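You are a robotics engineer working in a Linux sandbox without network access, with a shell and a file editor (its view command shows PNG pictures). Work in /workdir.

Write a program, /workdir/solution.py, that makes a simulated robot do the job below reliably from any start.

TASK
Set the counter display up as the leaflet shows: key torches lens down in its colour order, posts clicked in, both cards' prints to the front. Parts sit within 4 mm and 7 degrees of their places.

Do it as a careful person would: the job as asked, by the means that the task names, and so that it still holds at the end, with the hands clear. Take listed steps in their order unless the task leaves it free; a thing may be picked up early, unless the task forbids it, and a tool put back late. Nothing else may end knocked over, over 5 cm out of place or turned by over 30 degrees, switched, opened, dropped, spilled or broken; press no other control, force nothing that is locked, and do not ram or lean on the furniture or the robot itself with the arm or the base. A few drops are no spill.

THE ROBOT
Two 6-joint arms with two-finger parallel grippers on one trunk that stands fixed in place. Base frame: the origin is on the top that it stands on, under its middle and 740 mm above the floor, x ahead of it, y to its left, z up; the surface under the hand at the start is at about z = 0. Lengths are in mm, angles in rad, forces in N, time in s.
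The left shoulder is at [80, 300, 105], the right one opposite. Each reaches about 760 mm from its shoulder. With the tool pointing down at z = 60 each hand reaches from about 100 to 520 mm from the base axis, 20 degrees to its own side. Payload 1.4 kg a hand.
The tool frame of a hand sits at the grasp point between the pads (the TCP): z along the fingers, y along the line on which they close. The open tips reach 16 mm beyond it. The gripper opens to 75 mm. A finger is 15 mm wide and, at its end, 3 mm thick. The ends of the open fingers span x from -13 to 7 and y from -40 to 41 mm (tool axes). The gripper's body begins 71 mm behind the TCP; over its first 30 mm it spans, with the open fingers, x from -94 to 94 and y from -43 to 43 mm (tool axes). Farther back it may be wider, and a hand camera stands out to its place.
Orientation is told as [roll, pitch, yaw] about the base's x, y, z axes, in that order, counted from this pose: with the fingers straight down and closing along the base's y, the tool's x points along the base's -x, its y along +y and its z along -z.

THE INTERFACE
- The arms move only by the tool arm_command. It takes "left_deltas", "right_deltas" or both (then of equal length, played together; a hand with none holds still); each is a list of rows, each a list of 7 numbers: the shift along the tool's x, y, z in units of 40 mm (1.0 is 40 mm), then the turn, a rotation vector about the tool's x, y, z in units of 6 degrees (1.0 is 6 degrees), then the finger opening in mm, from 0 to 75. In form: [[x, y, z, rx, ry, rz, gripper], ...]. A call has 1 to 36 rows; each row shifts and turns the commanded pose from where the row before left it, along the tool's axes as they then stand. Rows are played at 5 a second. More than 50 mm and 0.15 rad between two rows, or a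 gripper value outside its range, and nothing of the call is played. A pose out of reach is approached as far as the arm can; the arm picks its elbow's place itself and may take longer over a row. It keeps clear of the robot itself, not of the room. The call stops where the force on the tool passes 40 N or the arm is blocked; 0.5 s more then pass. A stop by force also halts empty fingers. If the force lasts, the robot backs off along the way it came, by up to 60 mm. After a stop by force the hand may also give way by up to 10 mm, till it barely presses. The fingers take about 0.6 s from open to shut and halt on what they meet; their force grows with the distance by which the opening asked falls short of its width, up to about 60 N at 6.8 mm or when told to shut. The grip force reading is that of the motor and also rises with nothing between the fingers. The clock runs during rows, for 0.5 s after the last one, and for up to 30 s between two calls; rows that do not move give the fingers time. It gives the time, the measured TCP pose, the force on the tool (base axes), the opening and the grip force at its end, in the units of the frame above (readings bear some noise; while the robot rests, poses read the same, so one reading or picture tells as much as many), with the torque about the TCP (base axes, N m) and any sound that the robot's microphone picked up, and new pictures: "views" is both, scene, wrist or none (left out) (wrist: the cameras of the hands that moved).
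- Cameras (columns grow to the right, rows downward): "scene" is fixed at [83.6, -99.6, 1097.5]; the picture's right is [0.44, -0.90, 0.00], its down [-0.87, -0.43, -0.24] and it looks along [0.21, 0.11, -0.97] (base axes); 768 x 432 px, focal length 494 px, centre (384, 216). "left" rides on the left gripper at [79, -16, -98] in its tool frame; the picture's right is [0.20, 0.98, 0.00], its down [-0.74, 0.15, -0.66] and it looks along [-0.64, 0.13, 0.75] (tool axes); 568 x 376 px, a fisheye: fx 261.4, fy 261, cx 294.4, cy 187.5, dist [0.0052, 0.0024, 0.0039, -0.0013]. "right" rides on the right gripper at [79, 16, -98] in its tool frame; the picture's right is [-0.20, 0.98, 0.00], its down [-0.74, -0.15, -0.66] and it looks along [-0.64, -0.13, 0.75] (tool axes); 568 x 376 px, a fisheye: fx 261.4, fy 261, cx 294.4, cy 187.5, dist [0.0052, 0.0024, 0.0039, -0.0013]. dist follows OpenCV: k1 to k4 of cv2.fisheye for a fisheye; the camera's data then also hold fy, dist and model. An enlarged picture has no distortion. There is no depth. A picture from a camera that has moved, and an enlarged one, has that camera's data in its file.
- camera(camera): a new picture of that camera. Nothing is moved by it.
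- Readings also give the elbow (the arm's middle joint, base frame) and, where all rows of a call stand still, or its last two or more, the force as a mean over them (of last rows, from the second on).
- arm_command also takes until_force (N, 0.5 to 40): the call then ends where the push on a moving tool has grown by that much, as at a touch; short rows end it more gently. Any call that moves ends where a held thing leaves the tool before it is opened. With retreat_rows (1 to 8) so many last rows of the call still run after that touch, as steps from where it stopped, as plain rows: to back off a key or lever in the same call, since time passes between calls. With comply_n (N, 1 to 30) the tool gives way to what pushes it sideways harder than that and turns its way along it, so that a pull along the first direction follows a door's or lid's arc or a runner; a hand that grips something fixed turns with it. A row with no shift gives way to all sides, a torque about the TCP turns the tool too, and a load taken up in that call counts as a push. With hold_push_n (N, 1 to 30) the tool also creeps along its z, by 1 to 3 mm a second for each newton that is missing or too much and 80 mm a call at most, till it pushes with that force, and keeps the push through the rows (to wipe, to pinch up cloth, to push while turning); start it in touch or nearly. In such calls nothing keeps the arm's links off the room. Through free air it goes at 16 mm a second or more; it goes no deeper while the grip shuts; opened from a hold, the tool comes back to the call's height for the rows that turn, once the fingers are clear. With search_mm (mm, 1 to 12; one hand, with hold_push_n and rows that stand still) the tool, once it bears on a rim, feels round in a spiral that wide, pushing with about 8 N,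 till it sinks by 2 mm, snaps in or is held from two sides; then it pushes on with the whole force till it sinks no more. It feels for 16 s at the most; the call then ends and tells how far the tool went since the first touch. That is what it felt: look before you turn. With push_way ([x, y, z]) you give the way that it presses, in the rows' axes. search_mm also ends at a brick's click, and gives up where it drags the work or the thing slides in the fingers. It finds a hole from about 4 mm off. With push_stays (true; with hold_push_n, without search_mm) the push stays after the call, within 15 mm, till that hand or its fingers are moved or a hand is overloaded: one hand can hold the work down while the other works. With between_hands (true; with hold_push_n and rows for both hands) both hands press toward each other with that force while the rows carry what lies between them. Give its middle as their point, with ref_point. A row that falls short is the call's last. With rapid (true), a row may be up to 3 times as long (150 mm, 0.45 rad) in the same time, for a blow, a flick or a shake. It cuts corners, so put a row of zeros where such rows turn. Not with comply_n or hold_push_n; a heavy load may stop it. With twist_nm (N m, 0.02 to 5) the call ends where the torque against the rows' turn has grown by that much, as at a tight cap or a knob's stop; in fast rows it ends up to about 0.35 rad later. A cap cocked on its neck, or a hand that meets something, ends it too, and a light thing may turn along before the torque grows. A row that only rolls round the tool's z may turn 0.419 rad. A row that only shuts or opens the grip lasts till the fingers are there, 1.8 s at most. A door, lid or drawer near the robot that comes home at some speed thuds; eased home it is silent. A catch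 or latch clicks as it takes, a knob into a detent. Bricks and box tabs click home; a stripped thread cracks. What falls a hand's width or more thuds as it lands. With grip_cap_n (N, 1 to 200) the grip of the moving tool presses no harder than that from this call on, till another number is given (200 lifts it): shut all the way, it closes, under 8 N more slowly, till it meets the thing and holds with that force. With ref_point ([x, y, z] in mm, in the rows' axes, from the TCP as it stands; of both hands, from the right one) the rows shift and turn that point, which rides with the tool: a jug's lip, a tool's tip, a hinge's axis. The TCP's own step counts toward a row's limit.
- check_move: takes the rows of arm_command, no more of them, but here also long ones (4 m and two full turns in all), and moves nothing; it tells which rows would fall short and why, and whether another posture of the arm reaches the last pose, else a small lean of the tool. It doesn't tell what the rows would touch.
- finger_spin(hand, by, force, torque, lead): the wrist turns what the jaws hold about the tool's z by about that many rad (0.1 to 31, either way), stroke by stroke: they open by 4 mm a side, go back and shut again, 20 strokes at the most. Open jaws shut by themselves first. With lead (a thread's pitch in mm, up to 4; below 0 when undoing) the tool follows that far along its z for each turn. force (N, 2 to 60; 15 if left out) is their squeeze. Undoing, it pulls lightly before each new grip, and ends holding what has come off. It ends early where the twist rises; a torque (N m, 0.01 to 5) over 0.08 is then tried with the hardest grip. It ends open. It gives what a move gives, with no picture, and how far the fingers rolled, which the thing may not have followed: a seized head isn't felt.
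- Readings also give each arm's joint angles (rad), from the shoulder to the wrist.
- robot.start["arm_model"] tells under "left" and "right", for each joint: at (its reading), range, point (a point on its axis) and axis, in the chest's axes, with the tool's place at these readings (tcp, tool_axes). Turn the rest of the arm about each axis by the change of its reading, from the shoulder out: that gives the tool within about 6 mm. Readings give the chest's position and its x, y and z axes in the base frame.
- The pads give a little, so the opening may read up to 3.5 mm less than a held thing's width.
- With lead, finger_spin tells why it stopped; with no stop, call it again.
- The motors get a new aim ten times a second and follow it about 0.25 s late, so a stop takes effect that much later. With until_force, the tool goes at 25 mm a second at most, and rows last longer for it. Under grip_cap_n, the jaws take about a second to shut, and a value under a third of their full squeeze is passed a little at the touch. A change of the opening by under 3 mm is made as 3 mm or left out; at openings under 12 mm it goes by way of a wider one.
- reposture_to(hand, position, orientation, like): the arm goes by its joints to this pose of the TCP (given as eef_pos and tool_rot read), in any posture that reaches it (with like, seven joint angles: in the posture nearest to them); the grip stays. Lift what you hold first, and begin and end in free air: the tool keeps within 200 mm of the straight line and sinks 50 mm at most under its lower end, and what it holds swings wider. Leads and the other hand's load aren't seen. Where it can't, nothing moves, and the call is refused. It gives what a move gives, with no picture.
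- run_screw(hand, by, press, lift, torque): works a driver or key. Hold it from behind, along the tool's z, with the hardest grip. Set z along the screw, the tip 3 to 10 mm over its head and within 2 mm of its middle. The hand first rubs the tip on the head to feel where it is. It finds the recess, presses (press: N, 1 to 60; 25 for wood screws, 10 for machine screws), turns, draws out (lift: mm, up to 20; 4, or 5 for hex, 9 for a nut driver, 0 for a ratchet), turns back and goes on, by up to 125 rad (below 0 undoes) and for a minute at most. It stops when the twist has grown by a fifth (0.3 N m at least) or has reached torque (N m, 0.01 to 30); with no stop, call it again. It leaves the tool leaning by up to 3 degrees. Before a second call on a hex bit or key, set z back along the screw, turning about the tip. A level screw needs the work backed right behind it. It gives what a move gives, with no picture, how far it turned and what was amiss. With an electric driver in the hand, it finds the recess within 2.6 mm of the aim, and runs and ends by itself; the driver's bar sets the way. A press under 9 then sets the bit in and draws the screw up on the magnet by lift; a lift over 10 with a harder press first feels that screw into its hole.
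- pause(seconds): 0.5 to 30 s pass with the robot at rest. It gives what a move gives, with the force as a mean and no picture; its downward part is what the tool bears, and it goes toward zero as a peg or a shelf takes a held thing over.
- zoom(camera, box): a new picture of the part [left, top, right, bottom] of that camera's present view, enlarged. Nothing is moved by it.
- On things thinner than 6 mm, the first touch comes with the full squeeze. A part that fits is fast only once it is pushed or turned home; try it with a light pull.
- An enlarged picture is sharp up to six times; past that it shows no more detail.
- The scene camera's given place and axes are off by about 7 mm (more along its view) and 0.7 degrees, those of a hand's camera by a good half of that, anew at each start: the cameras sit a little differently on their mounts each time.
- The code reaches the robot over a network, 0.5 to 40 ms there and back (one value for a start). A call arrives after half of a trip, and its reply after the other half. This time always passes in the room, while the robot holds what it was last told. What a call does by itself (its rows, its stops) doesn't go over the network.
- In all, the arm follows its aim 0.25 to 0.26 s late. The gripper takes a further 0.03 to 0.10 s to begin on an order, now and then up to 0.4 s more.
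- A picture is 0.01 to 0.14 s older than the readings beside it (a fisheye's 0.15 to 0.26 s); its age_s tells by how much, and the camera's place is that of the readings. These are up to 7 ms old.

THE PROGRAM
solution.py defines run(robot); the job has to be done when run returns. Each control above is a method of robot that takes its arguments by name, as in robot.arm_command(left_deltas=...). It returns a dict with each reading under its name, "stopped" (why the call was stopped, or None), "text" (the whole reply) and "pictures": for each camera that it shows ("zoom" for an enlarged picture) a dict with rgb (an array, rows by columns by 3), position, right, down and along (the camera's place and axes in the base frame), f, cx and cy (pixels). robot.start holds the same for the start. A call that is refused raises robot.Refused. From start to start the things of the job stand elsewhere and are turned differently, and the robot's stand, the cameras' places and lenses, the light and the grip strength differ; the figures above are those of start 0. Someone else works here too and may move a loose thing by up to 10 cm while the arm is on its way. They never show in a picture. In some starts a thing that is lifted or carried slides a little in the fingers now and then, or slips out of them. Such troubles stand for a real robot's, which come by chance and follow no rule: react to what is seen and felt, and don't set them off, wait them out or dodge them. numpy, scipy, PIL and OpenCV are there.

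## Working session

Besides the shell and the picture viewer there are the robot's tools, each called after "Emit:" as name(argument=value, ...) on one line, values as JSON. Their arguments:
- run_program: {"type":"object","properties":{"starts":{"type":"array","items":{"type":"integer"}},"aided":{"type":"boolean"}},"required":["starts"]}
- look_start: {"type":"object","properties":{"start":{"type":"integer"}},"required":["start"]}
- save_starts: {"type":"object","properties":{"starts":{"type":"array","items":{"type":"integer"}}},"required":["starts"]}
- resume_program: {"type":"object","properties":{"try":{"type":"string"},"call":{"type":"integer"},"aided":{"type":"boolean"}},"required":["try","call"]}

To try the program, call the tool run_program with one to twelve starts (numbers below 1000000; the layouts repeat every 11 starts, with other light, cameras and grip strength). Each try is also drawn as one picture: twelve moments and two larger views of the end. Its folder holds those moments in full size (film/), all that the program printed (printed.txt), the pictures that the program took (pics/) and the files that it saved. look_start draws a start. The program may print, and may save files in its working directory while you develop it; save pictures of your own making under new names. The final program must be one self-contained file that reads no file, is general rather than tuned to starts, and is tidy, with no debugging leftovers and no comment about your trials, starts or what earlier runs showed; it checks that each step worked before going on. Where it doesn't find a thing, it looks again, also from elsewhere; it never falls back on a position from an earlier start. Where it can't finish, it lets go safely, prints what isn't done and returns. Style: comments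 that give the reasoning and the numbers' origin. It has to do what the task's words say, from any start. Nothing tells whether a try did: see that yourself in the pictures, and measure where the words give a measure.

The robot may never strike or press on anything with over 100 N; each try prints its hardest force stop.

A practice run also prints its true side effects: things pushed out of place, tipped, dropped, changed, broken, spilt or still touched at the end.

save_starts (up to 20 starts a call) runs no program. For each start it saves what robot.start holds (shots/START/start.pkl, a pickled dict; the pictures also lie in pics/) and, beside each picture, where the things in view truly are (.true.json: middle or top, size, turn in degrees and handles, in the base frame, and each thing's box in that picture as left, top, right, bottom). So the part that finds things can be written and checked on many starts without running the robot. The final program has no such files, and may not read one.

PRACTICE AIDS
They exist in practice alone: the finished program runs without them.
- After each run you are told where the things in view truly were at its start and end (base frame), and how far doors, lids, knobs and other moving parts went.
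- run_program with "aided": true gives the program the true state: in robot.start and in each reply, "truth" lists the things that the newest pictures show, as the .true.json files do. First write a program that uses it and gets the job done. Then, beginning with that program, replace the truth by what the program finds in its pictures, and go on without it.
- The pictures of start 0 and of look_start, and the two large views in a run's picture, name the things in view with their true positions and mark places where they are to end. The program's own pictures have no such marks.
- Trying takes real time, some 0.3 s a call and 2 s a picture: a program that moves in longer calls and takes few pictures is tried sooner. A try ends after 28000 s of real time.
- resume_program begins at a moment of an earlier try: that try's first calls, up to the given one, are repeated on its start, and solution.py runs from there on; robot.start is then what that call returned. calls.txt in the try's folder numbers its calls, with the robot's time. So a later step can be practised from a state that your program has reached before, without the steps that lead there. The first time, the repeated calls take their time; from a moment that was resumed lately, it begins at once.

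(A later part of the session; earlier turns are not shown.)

```bash
cd /workdir; cat src/k_job.py
```

```text
# ----------------------------------------------------------------------------
# The job
# ----------------------------------------------------------------------------
class Job(Worker):
    def __init__(self, robot):
        super().__init__(robot)
        self.leaflet, self.rack, self.base = self.add(LEAFLET), self.add(RACK), self.add(BASE)
        self.tall_step, self.low_step = self.add(TALL_STEP), self.add(LOW_STEP)
        self.torches = [self.add(kind) for kind in 2 * list(TORCHES.values())]
        self.caps = [self.add(CAP), self.add(CAP)]
        self.posts, self.header, self.price = [self.add(POST), self.add(POST)], self.add(HEADER), self.add(PRICE)
        for thing, x, y, depth in ((self.posts[0], -100, 0, 20), (self.posts[1], 100, 0, 20), (self.header, 0, 52, 14), (self.price, 0, 0, 10)):
            # The posts stand upright on their feet; a card may lean by 5 degrees in its slot.
            foot, leaning = shift(x, y, RACK_TOP), np.array([1, 1, 1, 1 if x else 2, 1, 1])
            thing.put(foot, spread(0.3, 0.05, 0.4, 0.2) * leaning, spread(0.5, 0.3, 1.3, 0.5) * leaning, self.rack, foot)
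            thing.seat = Seat(self.rack, thing.home, depth)
        self.order, self.places = None, []

    def survey(self):
        for hand in self.hands.values():
            hand.rise()
            self.calibrate(hand)
            hand.park()
        loose = [thing for thing in self.things if thing.parent is None]
        unsure = self.torches + self.caps
        self.find_all(loose)
        # An arm's errors come apart only in views from several postures.
        for hand in 2 * [self.left, self.right]:
            points = np.array([thing.centre for thing in loose])
            with contextlib.suppress(NoWay):
                self.move_to_see([hand], points, self.random.uniform(0.2, 1, len(loose)), (220, 380))
                self.take_bearings(hand, 3)
        # A print may pass for a small part when it is seen from one place, but hardly from a second one.
        for _ in range(3):
            with contextlib.suppress(Trouble):
                self.look_over(unsure)
            unsure = [thing for thing in unsure if not thing.known]
            self.find_all(loose)

    def find_all(self, things):
        self.search(things)
        # Other work begins some way to the left of the job's things.
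        self.far_left = max(self.leaflet.centre[1] + 420, max(thing.centre[1] for thing in things) + 130)

    def read_leaflet(self):
        readings, hand = [], None
        for attempt in range(12):
            order = colour_order(self.close_view(hand, [Fixture(LEAFLET.sketch, self.leaflet.pose)], 25), self.leaflet)
            if order and order in readings:
                self.order = order
                self.places = self.seats()
                return
            readings.append(order)
            if attempt % 4 == 3:
                self.lose(self.leaflet)
                self.search([self.leaflet])
            points, inward = apply(self.leaflet.pose, LEAFLET_DISCS), (self.leaflet.pose @ LEAFLET_LEAN)[:3, 1]
            with contextlib.suppress(NoWay):
                hand = self.move_to_see(self.hands.values(), points, np.ones(8), (200, 450), lambda along: along @ inward)
                self.wide_view(hand)
        raise Trouble("the leaflet's colours could not be read twice alike")

    def place_base(self):
        """An arm reaches all seats well with the base 320 mm off and turned 65 degrees from facing it: the fingers
        have to lean along the header card to get high enough, and the wrist leans outward much better than aside."""
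        foot = min((hand.local[:3, 3] for hand in self.hands.values()), key=lambda foot: norm(foot - self.rack.centre))
        inward, random, n = -np.sign(foot[1]), self.random, 1500
        reach, bearing = random.normal(325, 50, n), inward * random.uniform(-20, 75, n) * DEG
        places = on_table(foot[0] + reach * np.cos(bearing), foot[1] + reach * np.sin(bearing),
                          bearing + (random.choice((-1, 1), n) * random.normal(65, 16, n) - 90) * DEG)
        small = [self.low_step, self.tall_step] + self.torches + self.caps
        for attempt in range(12):
            try:
                self.put_all_down()
                self.search([self.base] + small)
                poses = np.array([self.base.pose, *places])
                out = poses[:, :3, 3] - foot
                facing = np.arccos((unit(out) * poses[:, :3, 1]).sum(1).clip(-1, 1)) / DEG
                costs = ((norm(out, axis=1) - 320) / 40) ** 2 + ((facing - 65) / 12) ** 2
                costs += ((inward * np.arctan2(out[:, 1], out[:, 0]) / DEG - 20) / 25) ** 2
                # The hand leans toward the same end of the header card at the rack as at the base.
                costs += 8 * np.maximum(0, -(unit(out) * poses[:, :3, 0]).sum(1) * (unit(self.rack.pose[:3, 3] - foot) @ self.rack.pose[:3, 0]))
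                # The hand needs room round the display. A part nearer than 40 mm is cleared away, at a price.
                costs += shortfall(room(BASE, poses, self.thing_blocks([self.base] + small)), 25, 130)
                costs += shortfall(room(BASE, poses, self.fixed_blocks()), 15, 50)
                gaps = np.array([room(BASE, poses, thing.blocks()) for thing in small])
                costs += np.minimum(shortfall(gaps, 40, 75), 4).sum(0)
                cost, *move = self.best_move(self.base, places, costs[1:], 0.2 * attempt)
                stay = not cost < costs[0] - 1.5 - 0.5 * attempt
                goal = self.base.pose if stay else move[2]
                in_the_way = [thing for thing in small if room(BASE, goal[None], thing.blocks())[0] < 40]
                if in_the_way:
                    self.clear_away(random.choice(in_the_way), placed(goal, BASE.blocks), 0.2 * attempt)
                elif stay:
                    return
                else:
                    self.move(self.base, *move)
            except Trouble as trouble:
                self.recover(trouble)

    def seats(self):
        """The seats in the leaflet's order, each with the parts that fit it."""
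        # The low step goes first: beside the tall one there would be no room for a finger.
        seats = [(Seat(self.base, shift(0, y, BASE_TOP), 4.8), [step]) for step, y in ((self.low_step, -29.1), (self.tall_step, 20.9))]
        for (step, x), colour in zip(itertools.product((self.tall_step, self.low_step), CUPS), self.order):
            seats.append((Seat(step, shift(x, 0, step.shape.box[-1, 2] - CUP_DEPTH), CUP_DEPTH),
                          [torch for torch in self.torches if torch.kind is TORCHES[colour]]))
        sockets = [Seat(self.base, shift(x, 59.05, BASE_TOP), 20, catch=2) for x in (-100, 100)]
        seats += [(socket, [post]) for socket, post in zip(sockets, self.posts)]
        seats.append((Seat(self.base, shift(0, 59.05, BASE_TOP + GROOVE_FOOT), POST_LENGTH - GROOVE_FOOT, self.posts), [self.header]))
        seats += [(Seat(post, shift(z=POST_LENGTH - CAP_DEPTH), CAP_DEPTH), self.caps) for post in self.posts]
        return seats + [(Seat(self.base, shift(0, -63.2, BASE_TOP), 9.7), [self.price])]

    def fill(self, seat, parts):
        free = [part for part in parts if part.seat is seat] or [part for part in parts if part.seat is None or part.parent is self.rack]
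        part = min(free, key=lambda part: norm(part.centre - seat.pose[:3, 3]) - 1000 * isinstance(part.parent, Hand))
        if part in (self.header, self.price) and part.parent is self.rack:
            self.draw_rack_near()
        self.bring(part, seat)

    def draw_rack_near(self):
        """A card is taken with the fingers in its plane, which shortens the reach; if need be the rack is drawn nearer."""
        seats = {parts[0]: seat for seat, parts in self.places if parts[0] in (self.header, self.price)}
        for attempt in range(5):
            try:
                self.put_all_down()
                self.search([self.rack])
                x, y, yaw = self.random.normal((-50, 0, 0), (50, 50, 0.35), (800, 3)).T
                places = shift(*self.rack.pose[:2, 3]) @ on_table(x, y, yaw) @ turn(z=yaw_of(self.rack.pose))
                costs = np.zeros(len(places) + 1)
                for other in [other for other in seats if other.parent is self.rack]:
                    plan = Plan(self, other, without=[self.rack])
                    plan.aim_for(seats[other])
                    poses = np.array([self.rack.pose, *places]) @ other.local
                    costs += np.min([(plan.taking(hand, poses) + plan.finish[hand]).min(1) for hand in self.hands.values()], 0)
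                if costs[0] < min(costs.min() + 5, 14):
                    break
                gaps = room(RACK, places, self.fixed_blocks() + self.thing_blocks([self.rack]))
                costs = costs[1:] + shortfall(gaps, 12, 50) + np.hypot(x, y) / 50 + np.abs(yaw) * 3
                self.move(self.rack, *self.best_move(self.rack, places, costs, 0.7 * attempt)[1:])
            except Trouble as trouble:
                self.recover(trouble)

    def return_rack(self):
        if self.rack not in self.origins:
            return
        home = self.origins[self.rack]
        for attempt in range(6):
            try:
                self.put_all_down()
                self.search([self.rack])
                distance, angle = apart(self.rack.pose, home)
                if distance < 25 and angle < 12 * DEG:
                    return
                x, y, yaw = self.random.normal(0, (8, 8, 0.05), (100, 3)).T
                self.move(self.rack, *self.best_move(self.rack, home @ on_table(x, y, yaw), np.hypot(x, y) / 5, 0.7 * attempt)[1:])
            except Trouble as trouble:
                self.recover(trouble)
        raise Trouble("the rack is not back in its place")

    def undone(self, places, distance=4, angle=7):
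        return [parts[0].name for seat, parts in places if not any(seat.holds(part, distance, angle) for part in parts)]

    def complete(self, places):
        """Fills the seats in their order, then looks them all over, since a finger may have brushed an earlier part."""
        for _ in range(4):
            for seat, parts in places:
                self.fill(seat, parts)
            try:
                self.look_over([part for seat, parts in places for part in parts if part.seat is seat])
                if not self.undone(places, 3, 5):
                    return
            except Trouble as trouble:
                self.recover(trouble)

    def work(self):
        self.survey()
        self.read_leaflet()
        self.place_base()
        # The torches are looked over while the posts and the header card don't yet bar the way to them.
        self.complete(self.places[:10])
        try:
            for seat, parts in self.places[10:]:
                self.fill(seat, parts)
        finally:
            self.return_rack()
        self.complete(self.places)

    def withdraw(self):
        """Leaves both hands empty and clear of the work."""
        for step in (self.put_all_down, self.left.park, self.right.park):
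            for _ in range(3):
                try:
                    step()
                    break
                except Trouble as trouble:
                    self.recover(trouble)


def run(robot):
    job = Job(robot)
    try:
        job.work()
    except Trouble as trouble:
        print(f"Stopped: {trouble}.")
    job.withdraw()
    undone = job.undone(job.places) if job.places else ["all parts"]
    print("Not in place: " + ", ".join(undone) if undone else "The display is set up.")
```

```bash
cd /workdir; cat src/f_find.py
```

```text
# ----------------------------------------------------------------------------
# Finding things by their colours
# ----------------------------------------------------------------------------
def likeness():
    """How well a colour that is seen (column) bears out the one expected (row); the last is "hidden"."""
    table = np.pad(2 * np.eye(len(NAMES), dtype=np.float32) - 1, (0, 1))
    for a, b, worth in (("white", "grey", 0.9), ("navy", "black", 0.5), ("navy", "blue", 0.3), ("grey", "black", -0.3)):
        table[NAMES.index(a), NAMES.index(b)] = table[NAMES.index(b), NAMES.index(a)] = worth
    # Purple in the shade reads as navy, and a gloss on any colour as white or as the table's.
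    table[NAMES.index("purple"), NAMES.index("navy")] = 0.3
    table[[NAMES.index(name) for name in TORCH_COLOURS], NAMES.index("white")] = 0
    # "print" stands for a busy drawing, which may show any colour but the table's.
    table[NAMES.index("print"), 1:-1] = 0.6
    table[NAMES.index("print"), [NAMES.index("navy"), NAMES.index("black")]] = 0
    return table


LIKENESS, HIDDEN = likeness(), len(NAMES)
# Where the job's things may lie: between the table's edge and the back wall, and within the arms' reach.
TABLE_TOP = np.array([(-50, -750), (670, 800)])
PLAIN = (RACK, BASE, LOW_STEP, TALL_STEP)
# The leaflet's drawing is not known exactly enough to calibrate a camera by it; so it counts as good to 2 or 3 mm.
LEAFLET_TRUST = 0.002


def on_table_top(points):
    return ((points[..., :2] > TABLE_TOP[0]) & (points[..., :2] < TABLE_TOP[1])).all(-1)


def pixel_grid(low, high, step):
    return np.stack(np.meshgrid(*[np.arange(a, b + 0.01, step) for a, b in zip(low, high)]), -1)


def tint_of(view):
    """The camera's colour cast, from the bare table: the bluer half of what is not dark where it should lie."""
    pixels = pixel_grid((2, 2), view.size - 3, 6).reshape(-1, 2)
    x, y, _ = view.on_level(pixels, 0).T
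    bare = (view.cast(pixels, view.scene)[1] < 0) & (x > 0) & (x < 520) & (y > -450) & (y < 800)
    if bare.sum() < 400:
        return None
    seen = view.sample(pixels[None, bare])[0]
    seen = seen[seen.mean(1) > np.percentile(seen.mean(1), 85) - 0.6]
    seen = seen[np.argsort(seen @ (-2, 1, 1))][len(seen) // 2:]
    return np.median(seen, 0) - LOG_COLOURS[0]


def colours_at(view, pixels):
    """The nearest of the known colours; light and shade change the brightness, so that counts little."""
    off = (view.sample(pixels) - view.tint)[..., None, :] - LOG_COLOURS[:NAMES.index("print")]
    brightness = off.mean(-1, keepdims=True)
    return (((off - brightness) ** 2).sum(-1) + 0.1 * brightness[..., 0] ** 2).argmin(-1)


def new_colours(view, pixels, without, fallen):
    """The colours on a grid of pixels, but for those that show the robot or other known things. If a fallen thing
    is sought, a colour that does not belong on one of the plain low parts is kept too."""
    others = [body for body in view.scene if body not in without]
    _, owner, _, shown = view.cast(pixels.reshape(-1, 2), others)
    owner, shown, seen = owner.reshape(pixels.shape[:2]), shown.reshape(pixels.shape[:2]), colours_at(view, pixels)
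    plain = np.isin(owner, [k for k, body in enumerate(others) if fallen and isinstance(body, Thing) and body.kind in PLAIN])
    hidden = plain & (LIKENESS[shown, seen] > -0.5) | ndimage.binary_dilation(~plain & (owner >= 0)) | ~view.holds(pixels)
    return np.where(hidden, HIDDEN, seen)


def blobs(view, thing, colours, pixels):
    """Spots on the table where a patch of the thing's colours has about its size; of a fallen one less may show."""
    kind = thing.kind
    sizes = np.sort(np.ptp(kind.sketch.box, axis=0))
    height = apply(kind.rests[0], kind.sketch.centre)[2]
    spots = []
    # White may run into the wall or the leaflet, so a print is also sought by itself.
    for signs in {tuple(kind.signs), tuple(name for name in kind.signs if name not in ("white", "grey"))} - {()}:
        mask = np.isin(colours, [NAMES.index(name) for name in signs])
        labels, count = ndimage.label(ndimage.binary_closing(ndimage.uniform_filter(mask * 1.0, 3) > 0.4, iterations=2))
        for k in range(1, count + 1):
            members = pixels[labels == k]
            spot = view.on_level(members.mean(0), height)
            depth = apply(inv(view.camera.pose), spot)[2]
            area = len(members) * ((pixels[0, 1, 0] - pixels[0, 0, 0]) * depth / view.f) ** 2
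            if 0.12 - 0.06 * thing.fell < area / (sizes[1] * sizes[2]) < 3.5 and on_table_top(spot):
                spots.append((area, spot))
    return [spot for _, spot in sorted(spots, key=lambda s: -s[0])]


def resting_poses(view, group, spot):
    """Lays the group's rough shape over the colours round a spot, in every rest and turn.
    Returns (score, pose, oddness, whether it is a slant), the best first."""
    kind, to_first = group[0].kind, inv(group[0].pose)
    rests, oddness = kind.rests, kind.oddness
    if group[0].fell:
        rests, oddness = rests + kind.slants, [0.0] * len(rests) + [0.05] * len(kind.slants)
    parts = [(thing.kind.sketch, to_first @ thing.pose) for thing in group]
    radius = norm(np.vstack([apply(T, shape.box) for shape, T in parts]) - kind.sketch.centre, axis=1).max()
    middle, signs = view.pixels(spot), [NAMES.index(name) for name in kind.signs]
    step = radius * view.f / apply(inv(view.camera.pose), spot)[2] / 18
    seen = new_colours(view, pixel_grid(middle - 31 * step, middle + 31 * step, step), group, group[0].fell)
    window = pixel_grid(middle - 21 * step, middle + 21 * step, step)
    found = {}

    def lay(k, yaw):
        centre = apply(rests[k], kind.sketch.centre)
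        at = view.on_level(middle, centre[2])
        pose = on_table(*at[:2], yaw * DEG) @ shift(*-centre[:2]) @ rests[k]
        shown = view.cast(window.reshape(-1, 2), [Fixture(shape, pose @ T) for shape, T in parts])[3].reshape(window.shape[:2])
        if np.isin(shown, signs).sum() >= 10:
            # The thing's colours earn where they show, and its own colour costs just outside its outline.
            layers = [(LIKENESS[c][seen], shown == c) for c in np.unique(shown) if c]
            layers.append((-0.7 * np.isin(seen, signs), ndimage.binary_dilation(shown > 0, iterations=2) & (shown == 0)))
            score = sum(cv2.matchTemplate(np.float32(worth), np.float32(where), cv2.TM_CCORR) for worth, where in layers)
            places = view.on_level(pixel_grid(middle - 10 * step, middle + 10 * step, step).reshape(-1, 2), centre[2])
            score = np.where(on_table_top(places), score.ravel() / ((shown > 0).sum() + 5), -1)
            found[k, yaw] = (score.max() - oddness[k], moved(pose, places[score.argmax()] - at), oddness[k], k >= len(kind.rests))

    for k in range(len(rests)):
        for yaw in np.arange(*(kind.yaws if k or len(kind.twins) == 1 else (0, 180)), 20):
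            lay(k, yaw)
    # A long shape fits badly a few degrees off, so the best turns are tried more finely.
    for finer, count in ((10, 4), (5, 3)):
        for (k, yaw), by in itertools.product(sorted(found, key=lambda key: -found[key][0])[:count], (finer, -finer)):
            if (k, yaw + by) not in found:
                lay(k, yaw + by)
    return sorted([*found.values(), (-1.0, shift(*spot), 0.0, False)], key=lambda f: -f[0])


def colour_match(fit):
    """How well the colours agree where a fit has its things, from -1 to 1; less if most of them is hidden."""
    view, group = fit.view, fit.things
    fit.belief.x = fit.x.copy()
    sketches = [Fixture(thing.kind.sketch, thing.pose) for thing in group]
    uv = view.pixels(np.vstack([apply(sketch.pose, sketch.shape.box) for sketch in sketches]))
    step = np.ptp(uv, axis=0).max() / 50
    pixels = pixel_grid(uv.min(0) - 4 * step, uv.max(0) + 4 * step, step)
    shown = view.cast(pixels.reshape(-1, 2), sketches)[3].reshape(pixels.shape[:2])
    others = [body for body in view.scene if body not in group]
    foremost = view.cast(pixels.reshape(-1, 2), sketches + others)[1].reshape(shown.shape)
    seen = np.where(ndimage.binary_dilation(foremost >= len(group)) | ~view.holds(pixels), HIDDEN, colours_at(view, pixels))
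    fit.belief.x = fit.start.copy()
    spilt = np.isin(seen, [NAMES.index(name) for name in group[0].kind.signs]) & ndimage.binary_dilation(shown > 0, iterations=3)
    spilt &= ~ndimage.binary_dilation(shown > 0)
    inside = (shown > 0) & (seen != HIDDEN)
    return (LIKENESS[shown, seen][inside].sum() - 0.7 * spilt.sum()) / max(inside.sum(), 0.7 * (shown > 0).sum(), 1)


def propped(view, kind, pose, slope):
    """Where a thing that seems to lie on the table in this pose would lie on the known things there: as low as it
    can get by tipping up to that slope."""
    centre, rise, (low, high) = apply(pose, kind.shape.centre), 0.0, kind.shape.box[[0, -1]]
    arms = apply(pose, box(*[np.linspace(a, b, 2 + int((b - a) / 7)) for a, b in zip(low, high)])) - centre
    above = Eye(Fixture(None, shift(*centre[:2], 5000) @ turn(x=np.pi)), 5000, 0)
    for _ in range(2):
        at = view.on_level(view.pixels(centre), centre[2] + rise)
        tops = 5000 - above.cast(above.pixels(at + 0.9 * arms), [body for body in view.scene if isinstance(body, Thing)])[0]
        # Nothing stays on top of a post.
        needed = np.where(tops < 110, np.maximum(tops, 0), 0) - np.maximum(centre[2] + arms[:, 2], 0)
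        rise, along_x, along_y = linprog((1, 0, 0), -np.c_[np.ones(len(arms)), arms[:, :2]], -needed, bounds=[(0, None)] + 2 * [(-slope, slope)]).x
    return shift(*view.on_level(view.pixels(centre), centre[2] + rise)) @ turn(np.arctan(along_y), -np.arctan(along_x)) @ shift(*-centre) @ pose


def suppose(thing, pose, askew):
    """Lets the belief hold that a thing lies somewhere about this pose."""
    slack = ASKEW if askew else spread(8, 6, 1, 3) if thing.kind is LEAFLET else NUDGED
    thing.put(pose, spread(100, 10, 15, 30) if askew else spread(100, 0.02, 0.02, 30), slack)


def trials_at(view, group, spot):
    """Fits a group in its likeliest few poses round a spot: (rank, edges met, colours met, errors, pose, askew, group)."""
    thing, belief, trials, tried = group[0], group[0].belief, [], []
    poses = resting_poses(view, group, spot)
    for score, flat, oddness, slant in poses:
        alike = [apart(flat @ twin, other)[1] < 28 * DEG for other in tried for twin in thing.kind.twins]
        if score < max(0.1 - 0.07 * thing.fell, poses[0][0] - 0.2) or any(alike) or len(tried) == 4 + 2 * thing.fell:
            continue
        tried.append(flat)
        raised = propped(view, thing.kind, flat, 0 if slant else 0.4) if thing.fell else flat
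        for askew, pose in [(slant, flat), (True, raised)][:1 + (apart(flat, raised)[0] > 1)]:
            # The edges are sought close to where the colours are, but that tells nothing yet of the camera's place.
            suppose(thing, pose, askew)
            near, across = np.zeros_like(belief.P), 2.5 + np.ptp(thing.kind.sketch.box) / 70
            ray = unit(thing.centre - view.camera.pose[:3, 3])
            about = from_axes(unit(np.cross(ray, view.camera.pose[:3, 0])), ray, thing.centre) if askew else None
            near[thing.part, thing.part] = thing.covariance(spread(across, 10, 7, 5) if askew else spread(across, 5, 1.5, 5), about)
            fit = Fit(view, group, belief.P.copy())
            worth = fit.refine(Fit(view, group, near).seek(3).x, (2.5, 1.5, 0.8)) - oddness / 2 - 0.05 * askew
            colours = colour_match(fit)
            trials.append((worth + 0.3 * colours + 0.5 * score, worth, colours, fit.x, pose, askew, group))
    thing.found = False
    return trials


def recognise(view, groups, spot, wary):
    """Settles in a close view whether one of the groups lies near the spot. If so, the belief takes it."""
    trials = [trial for group in groups for trial in trials_at(view, group, spot)]
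    _, edges, colours, *best = max(trials, key=lambda trial: trial[0], default=(0, 0, 0))
    # In a clear view the right thing meets 0.65 of its edges or more; drawings and other things up to 0.55, and up
    # to 0.72 in one of the many poses of a fallen thing. A gloss may take most of a card's colours.
    if edges > (0.75 if wary else 0.62) and colours > (0.1 if edges > 0.8 else 0.3):
        x, pose, askew, group = best
        suppose(group[0], pose, askew)
        fit = Fit(view, group, group[0].belief.P)
        fit.refine(x, (0.8,))
        fit.accept(LEAFLET_TRUST if group[0].kind is LEAFLET else 1)


def colour_order(view, leaflet):
    """The torches' colours in the leaflet's panel, back row first and from the left; None if it can't be read."""
    belief, P = leaflet.belief, leaflet.belief.P.copy()
    leaflet.doubt(P, 1)
    fit = Fit(view, [leaflet], P).seek()
    if fit.match < 0.5:
        return None
    ring = np.array([level(a) for a in range(0, 360, 20)])[:, (0, 2, 1)] @ LEAFLET_LEAN[:3, :3].T
    points = LEAFLET_DISCS[:, None] + np.vstack([2.5 * ring, 4.5 * ring])
    belief.x = fit.x
    seen = colours_at(view, view.pixels(apply(leaflet.pose, points)))
    fit.accept(LEAFLET_TRUST)
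    shares = np.array([(seen == NAMES.index(name)).mean(1) for name in TORCH_COLOURS])
    order = [TORCH_COLOURS[k] for k in shares.argmax(0)]
    return order if shares.max(0).min() > 0.25 and sorted(order) == sorted(2 * TORCH_COLOURS) else None
```

```bash
cd /workdir; cat src/j_skill.py
```

```text
# ----------------------------------------------------------------------------
# Taking, handing over and setting in
# ----------------------------------------------------------------------------
class Worker(Cell):
    def confirm(self, hand, thing):
        """Looks whether a thing, and what it stands on, is still where the plan has it."""
        loose, before = thing.stack[0], thing.pose
        if self.in_sight(hand, loose) > 0.15:
            group = [member for member in self.group(loose) if not member.shape.smooth or member is loose]
            view = self.close_view(hand, group, 20)
            # If one of the parts on it is amiss, it still shows by itself.
            if not (self.follow(view, group) or len(group) > 1 and self.follow(view, [loose])):
                if loose.parent is None:
                    self.lose(loose)
                raise Trouble(f"the {loose.name} is not where it was")
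        distance, angle = apart(before, thing.pose)
        if distance > 15 or angle > 12 * DEG:
            raise Trouble(f"the {loose.name} has moved")

    def look_over(self, things):
        """Looks from ever new places till each thing is made out where it should be, three times at the most.
        One that was twice in sight and never made out counts as lost. Returns those that were made out."""
        looks, made_out, used = dict.fromkeys(things, 0), set(), []

        def favour(along):
            # The display's rows and the cards show best from the front or the back.
            frontal = np.abs(along @ things[0].stack[0].pose[:3, 1]) if things[0].seat else 0.5
            return (0.5 + frontal) * np.min([np.ones(len(along))] + [norm(along - way, axis=1) for way in used], 0)

        for _ in range(8):
            pending = [thing for thing in looks if looks[thing] < 3]
            if not pending:
                break
            points = np.array([apply(thing.pose, thing.shape.box[-1] * Z) for thing in pending])
            hand = self.move_to_see([hand for hand in self.hands.values() if hand.held is None], points, np.ones(len(points)), (170, 380), favour)
            used.append(hand.camera.pose[:3, 2])
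            if things[0].seat:
                self.confirm(hand, things[0].stack[0])
            for thing in pending:
                # A card that is seen edge on tells nothing, nor does a part that is far off.
                sides, sight = np.ptp(thing.shape.box, axis=0), hand.camera.pose[:3, 3] - thing.centre
                breadth = np.abs(unit(sight) @ thing.pose[:3, :3]) @ (sides.min() / sides)
                if self.in_sight(hand, thing) > 0.35 and breadth > 0.25 and norm(sight) < 520:
                    looks[thing] += 1
                    if self.follow(self.close_view(hand, [thing]), [thing]):
                        made_out.add(thing)
                        looks[thing] += 3 * (thing.seat is None or all(np.less(thing.seat.miss(thing), (3, 5 * DEG))))
        missing = [thing for thing in things if looks[thing] > 1 and thing not in made_out]
        for thing in missing:
            thing.fell |= thing.seat is not None
            self.lose(thing)
        if missing:
            raise Trouble("not seen in its place: " + ", ".join(thing.name for thing in missing))
        return made_out

    def find(self, things):
        """Seeks those that are not known. What has fallen may lie in so many ways that it has to show in a second
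        view too; if it does not, it is sought on round where it fell."""
        fallen = {thing: self.lost[thing] for thing in things if thing.fell and not thing.known}
        self.search(things)
        try:
            self.look_over(list(fallen))
        finally:
            self.lost.update(fallen)

    def look_in_hand(self, hand):
        return self.follow(self.close_view(hand, [hand.held]), [hand.held])

    def grip(self, hand, thing, grasp):
        """Comes to a grasp in stages, with a look at each, and shuts the fingers on the thing."""
        (tool, width, opening, _), seat = grasp, thing.seat
        q, obstacles = hand.posture(thing.pose @ tool)[None], Obstacles(self.fixed_blocks() + self.thing_blocks([thing]))
        opening = max((opening, released(width)), key=lambda opening: min(hand.clearance(q, obstacles, opening, True)[0], 3))
        way = hand.way_out(thing.pose @ tool, opening)
        hand.travel(hand.posture(moved(thing.pose @ tool, way)), opening)
        self.confirm(hand, thing)
        hand.settle(moved(thing.pose @ tool, 0.5 * way), 1.5)
        view = self.close_view(hand, [thing])
        if not self.follow(view, thing.stack):
            self.confirm(hand, thing)
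        if len(thing.stack) > 1:
            self.follow(view, [thing])
        hand.settle(thing.pose @ tool, 0.8, tries=4)
        edgewise = thing.kind in (HEADER, PRICE) and width > 10
        if edgewise:
            # A card's edges are thinner than the heights are known, so the fingertips go down on what it lies on.
            hand.glide(thing.pose @ shift(y=5 * np.sign(tool[1, 2]) - apply(tool, TIP * Z)[1]) @ tool, pace=3, free=False)
        slip = to_vector(inv(hand.pose) @ thing.pose @ tool)
        # A card is pinched only lightly from edge to edge, lest it buckle.
        hand.jaws(0, 25 if edgewise else thing.kind.squeeze)
        # The pads give, so the opening reads up to 3.5 mm under the width.
        if not max(width - 5, 0.6) < hand.opening < width + 2.5:
            missed = hand.opening
            hand.jaws(opening)
            hand.glide(moved(hand.pose, way))
            if self.other(hand).held is not thing:
                self.look_over([thing])
            raise Trouble(f"the fingers shut to {missed:.0f} mm on the {thing.name}, not to {width:.0f} mm")
        self.origins.setdefault(thing, thing.pose)
        # The pads have centred the thing and turned it flat against them.
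        thing.put(hand.pose @ from_vector(slip * (1, 0, 1, 0, 1, 0)) @ inv(tool), SLID / 3, SLID, hand, hand.pose)
        hand.held, hand.held_width, hand.failures, hand.seats = thing, hand.opening, 0, {seat} - {None}

    def take(self, hand, thing, grasp):
        rise = thing.seat.depth + 15 if thing.seat else 30
        self.grip(hand, thing, grasp)
        hand.glide(moved(hand.pose, rise * Z), pace=8)
        self.look_in_hand(hand)

    def let_go(self, hand):
        """Opens and draws back. The command is first set to where the hand is, so that it does not spring."""
        opening = released(hand.held_width + 1)
        hand.held = None
        hand.glide(hand.pose, free=False)
        hand.jaws(opening)
        hand.back_out()

    def hand_over(self, giver, pose, grasp):
        thing = giver.held
        giver.travel(giver.posture(pose @ inv(thing.local)))
        self.look_in_hand(giver)
        giver.settle(pose @ inv(thing.local), 2)
        taker = self.other(giver)
        self.grip(taker, thing, grasp)
        self.let_go(giver)
        self.look_in_hand(taker)

    def second_eye(self, hand, points, final):
        """Brings the other hand's camera to look across the way of this one's, which judges depth poorly.
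        Failing that, the scene camera (None) may have a free view."""
        ray = unit(points.mean(0) - hand.camera.pose[:3, 3])

        def favour(along):
            # A white part shows better against the table than against the wall.
            return (norm(np.cross(along, ray), axis=1) - 0.3) * (1 - 0.6 * along[:, 2].clip(-0.4, 0))

        for distances in ((170, 340), (340, 560)):
            try:
                return [self.move_to_see([self.other(hand)], points, np.ones(len(points)), distances, favour, hand.blocks(final))]
            except NoWay:
                continue
        return [None] if self.in_sight(None, hand.held) > 0.5 else []

    def sight(self, eyes, thing, seat, points):
        """Pictures that show a thing and its seat together. For each in which the thing is made out, tells by
        how much it corrected the thing's place over the seat."""
        corrections = []
        for eye in eyes:
            before = inv(seat.pose) @ thing.pose
            view = self.view(eye, np.vstack([points, apply(thing.pose, thing.shape.box)]))
            self.follow(view, seat.parent.stack + list(seat.guides))
            if self.follow(view, [thing]):
                corrections.append(apart(before, inv(seat.pose) @ thing.pose)[0])
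        return corrections

    def lower(self, hand, seat, twin, eyes, points, offset):
        """Lines the held thing up over the seat's mouth and lowers it. Tells whether it went all the way down."""
        thing = hand.held

        def tool(height, aside=np.zeros(3)):
            return moved(seat.pose @ shift(*offset, height) @ twin @ inv(thing.local), aside)

        def left():
            return (inv(seat.pose) @ thing.pose)[2, 3]

        for look, (gap, near) in enumerate([(6, 1.2)] + 3 * [(3, 0.6)]):
            hand.settle(tool(seat.depth + gap), near, thing.local[:3, 3])
            corrections = self.sight(eyes, thing, seat, points)
            if not corrections:
                raise Trouble(f"the {thing.name} can't be made out in the hand")
            if look and max(corrections) < 3:
                break
        else:
            raise Trouble(f"the pictures disagree on where the {thing.name} is")
        hand.settle(tool(seat.depth + 2), 0.5, thing.local[:3, 3])
        for height in np.arange(seat.depth - 6, 0, -15):
            hand.glide(tool(height), pace=5, free=False)
            if left() > height + 5:
                return False
        # The soft arm presses with some 0.4 N for each mm of overshoot; a small circle helps the chamfers.
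        for over, radius in ((2, 0), (5, 0), (5, 1.5)):
            for angle in range(0, 361 if radius else 1, 90):
                hand.glide(tool(-over, radius * level(angle)), pace=5, free=False)
                if left() < seat.catch + 1.3:
                    return True
        # What has passed the mouth this far has met the bottom, and was believed a little too high.
        return left() < seat.catch + min(4, 0.3 * seat.depth)

    def set_in(self, hand, seat, twin):
        thing = hand.held
        hand.seats.add(seat)
        hovers = hand.posture(moved(seat.pose @ twin @ inv(thing.local), np.outer(seat.depth + np.array([40, 30, 20, 12]), Z)))
        hand.travel(hovers[np.minimum(leeway(hovers), 0.08).argmax()])
        self.confirm(hand, seat.parent)
        self.look_in_hand(hand)
        (x, y, _), top = thing.shape.box[-1], seat.depth
        points = apply(seat.pose, box((-x - 12, x + 12), (-y - 12, y + 12), (top - 5, top + 15)))
        hand.settle(seat.pose @ shift(z=top + 10) @ twin @ inv(thing.local), 2, thing.local[:3, 3])
        mouth = apply(seat.pose, box((-x, 0, x), (-y, 0, y), (top + 2, top + 15)))
        eyes = self.second_eye(hand, mouth, hand.posture(seat.pose @ twin @ inv(thing.local))) + [hand]
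        self.snapped = False
        hand.failures += 1  # till it lets go
        # The chamfers catch 2 mm; if the pictures mislead by more, it is tried beside the place that they show.
        for offset in [(0, 0), (0, 0)] + [(2.5, 0), (0, 2.5), (-2.5, 0), (0, -2.5)] * (hand.failures > 1):
            went_in = False
            try:
                went_in = self.lower(hand, seat, twin, eyes, points, offset)
            finally:
                if not (went_in or hand.emptied()):
                    hand.glide(moved(hand.pose, (top + 8 - (inv(seat.pose) @ thing.pose)[2, 3]) * Z), pace=6, free=False)
            if went_in:
                break
        else:
            raise Trouble(f"the {thing.name} does not go into its seat")
        self.release_in(hand, seat)
        if not self.sight(eyes, thing, seat, points):
            self.look_over([thing])

    def release_in(self, hand, seat):
        """Presses the held thing home if the seat has a catch, and leaves it there."""
        thing = hand.held
        if seat.catch:
            self.press_home(hand, seat)
        seat.receive(thing)
        self.let_go(hand)

    def press_home(self, hand, seat):
        """Presses ever harder till the catch is heard. Friction takes a fifth, so the last try is just under 40 N."""
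        q, point = hand.q.copy(), hand.held.centre
        hand.jaws(0, 60)
        with contextlib.suppress(Trouble):
            for force in np.unique(np.minimum((16, 24, 32, 40, 46), hand.strength(q, point))):
                if not self.snapped:
                    hand.press(q, point, force)
        seat.clicked = self.snapped
        with contextlib.suppress(Trouble):
            hand.press(q, point, 2)

    def press_anew(self, thing, whim):
        """Takes a part that has not clicked in by the grasp in which a hand presses hardest."""
        plan, seat = Plan(self, thing, whim), thing.seat
        costs = {hand: plan.picking(hand) + 3 * plan.weakness(hand, [thing.pose])[0] for hand in self.hands.values()}
        hand = min(costs, key=lambda hand: costs[hand].min())
        if np.isinf(costs[hand].min()):
            raise NoWay(f"no grasp reaches the {thing.name}")
        self.snapped = False
        self.grip(hand, thing, plan.grasps[costs[hand].argmin()])
        self.release_in(hand, seat)

    def lay_down(self, hand, pose):
        thing = hand.held
        hand.travel(hand.posture(moved(pose @ inv(thing.local), 35 * Z)))
        self.look_in_hand(hand)
        hand.settle(moved(pose @ inv(thing.local), 6 * Z), 1.5)
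        self.put_down(hand, pose)

    def put_down(self, hand, pose):
        thing = hand.held
        hand.glide(moved(pose @ inv(thing.local), -2.5 * Z), pace=4, free=False)
        thing.put(on_table(*thing.pose[:2, 3], yaw_of(thing.pose @ inv(pose))) @ shift(*-pose[:2, 3]) @ pose, NUDGED, NUDGED)
        self.let_go(hand)
        self.confirm(hand, thing)

    def fell_into(self, seat, thing):
        """Looks whether a thing that was lost over a seat sits in it."""
        if norm((thing.pose - seat.pose)[:2, 3]) < 60:
            seat.receive(thing)
            with contextlib.suppress(Trouble):
                return thing in self.look_over([thing]) and all(np.less(seat.miss(thing), (5, 12 * DEG)))
        return False

    def recover(self, trouble):
        """After a trouble: what a hand has lost is sought round that place, but first in a seat right under it."""
        print(f"{trouble}; trying again")
        for hand in self.hands.values():
            hand.doubt(self.belief.P, 0.0 if isinstance(trouble, NoWay) else 0.5)
            if hand.held is not None and hand.emptied():
                thing, hand.held = hand.held, None
                thing.fell = True
                if not any(self.fell_into(seat, thing) for seat in hand.seats):
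                    self.lose(thing)

    def put_all_down(self):
        """Lays whatever a hand holds on the nearest free place."""
        for hand in self.hands.values():
            thing = hand.held
            if thing is None:
                continue
            rest = max(thing.kind.rests, key=lambda rest: rest[2, :3] @ thing.pose[2, :3])
            x, y, yaw = self.random.normal(size=(3, 800)) * self.random.uniform(0, 1, 800) * [[150], [200], [1]]
            poses = on_table(thing.pose[0, 3] + x, thing.pose[1, 3] + y, yaw_of(thing.pose @ inv(rest)) + yaw) @ rest
            plan = Plan(self, thing)
            costs = plan.leaving(hand, poses)[:, -1] + shortfall(room(thing.kind, poses, plan.blocks), 3, 30) + np.hypot(x, y) / 50 + np.abs(yaw)
            if not np.isfinite(costs.min()):
                raise NoWay(f"no place to lay the {thing.name} down")
            self.lay_down(hand, poses[costs.argmin()])

    def bring(self, thing, seat):
        """Takes one planned step after another, till the thing is seen to sit in its seat."""
        troubles = 0
        for step_count in range(30):
            try:
                self.find(list(dict.fromkeys(part.stack[0] for part in (thing, seat.parent))))
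                # What has clicked in, or carries other parts, or is shut in by them, is not taken out again.
                bound = seat.clicked or any(len(self.group(part)) > 1 for part in (thing, *seat.guides))
                if seat.holds(thing, 3, 5) or (thing.seat is seat and bound):
                    return
                if thing.seat is seat and seat.catch:
                    self.press_anew(thing, 0.7 * step_count)
                    continue
                hand, step, *details = Plan(self, thing, 0.7 * troubles).next_step(seat)
                if step == "take":
                    self.take(hand, thing, *details)
                else:
                    {"set in": self.set_in, "hand over": self.hand_over, "lay down": self.lay_down}[step](hand, *details)
            except Trouble as trouble:
                troubles += 1
                self.recover(trouble)
                if troubles > 10:
                    break
        raise Trouble(f"the {thing.name} could not be brought to its place")

    def level_way(self, hand, thing, tool, goal):
        """The height and poses by which a tray goes to a goal: it slides if it can, else it goes low over the parts."""
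        obstacles = Obstacles(self.fixed_blocks() + self.thing_blocks([thing]), -np.inf)
        line = hand.frames_at(np.linspace(*hand.posture(np.array([thing.pose, goal]) @ tool), 25))[6] @ inv(tool)
        line = on_table(line[:, 0, 3], line[:, 1, 3], yaw_of(line))
        outward = np.sin(np.linspace(0, np.pi, 25))[:, None] * unit((line[:, :3, 3] - hand.local[:3, 3]) * (1, 1, 0))
        # The rack is held far from its centre of mass, so it can only slide. The way may bow round what is in it.
        for bow, height in itertools.product((0, -50, 50, -100), (0, 48, 72) if thing.kind is BASE else (0,)):
            way = moved(line, bow * outward)
            q = hand.posture(moved(way @ tool, height * Z))
            if leeway(q).min() > 0.02:
                gaps, ramp = hand.clearance(q, obstacles, 30, load=apply(inv(tool), thing.kind.points)), np.arange(25) / 2 - 1
                # Close to an end the way needs no more room than the end itself has.
                if (gaps > np.clip(np.minimum(gaps[0] + ramp, gaps[-1] + ramp[::-1]), 3 + height / 6, 8 + height / 6)).all():
                    return height, way
        return None

    def best_move(self, thing, poses, costs, whim):
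        """The cheapest move to one of these poses: (cost, hand, grasp, goal, level way or None)."""
        plan, best = Plan(self, thing, whim), (np.inf, None, None, None, None)
        poses, costs = poses[np.isfinite(costs)], costs[np.isfinite(costs)]
        for hand in self.hands.values():
            picking = plan.picking(hand)
            plan.costs[hand][np.isinf(picking)] = np.inf
            total, barred = picking + plan.leaving(hand, poses) + costs[:, None], np.zeros(len(picking))
            for _ in range(min(60, np.isfinite(total).sum())):
                # A grasp whose ways turn out to be barred gives place to the others.
                k, g = np.unravel_index((total + 0.2 * barred).argmin(), total.shape)
                cost, total[k, g] = total[k, g], np.inf
                if cost >= best[0]:
                    break
                if thing.kind not in (BASE, RACK):
                    best = (cost, hand, plan.grasps[g], poses[k], None)
                elif (way := self.level_way(hand, thing, plan.tools[g], poses[k])) and cost + way[0] / 50 < best[0]:
                    best = (cost + way[0] / 50, hand, plan.grasps[g], poses[k], way)
                barred[g] += 1
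        return best

    def move(self, thing, hand, grasp, goal, level_way):
        if hand is None:
            raise NoWay(f"no way to move the {thing.name}")
        if level_way is None:
            self.take(hand, thing, grasp)
            self.lay_down(hand, goal)
            return
        height, way = level_way
        self.other(hand).park()
        self.grip(hand, thing, grasp)
        if height:
            hand.settle(moved(way[0] @ inv(thing.local), height * Z), 3, tries=3)
            self.look_in_hand(hand)
        hand.trace(hand.posture(moved(way @ inv(thing.local), (height + 1) * Z)))
        hand.settle(moved(goal @ inv(thing.local), (height > 0) * 10 * Z), 4, tries=2)
        hand.droop[:] = 0
        self.put_down(hand, goal)

    def clear_away(self, thing, wanted, whim):
        """Lays a part elsewhere, turned much as it is, since the blocks in wanted need its place."""
        x, y, yaw = self.random.uniform((130, self.side_wall + 150, -0.6), (480, self.far_left - 100, 0.6), (1200, 3)).T
        poses = on_table(x, y, yaw) @ shift(*-thing.centre[:2]) @ thing.pose
        costs = shortfall(room(thing.kind, poses, self.fixed_blocks() + self.thing_blocks([thing])), 20, 55)
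        costs += shortfall(room(thing.kind, poses, wanted), 60, 110) + np.hypot(x - thing.centre[0], y - thing.centre[1]) / 150
        self.move(thing, *self.best_move(thing, poses, costs, whim)[1:])
```

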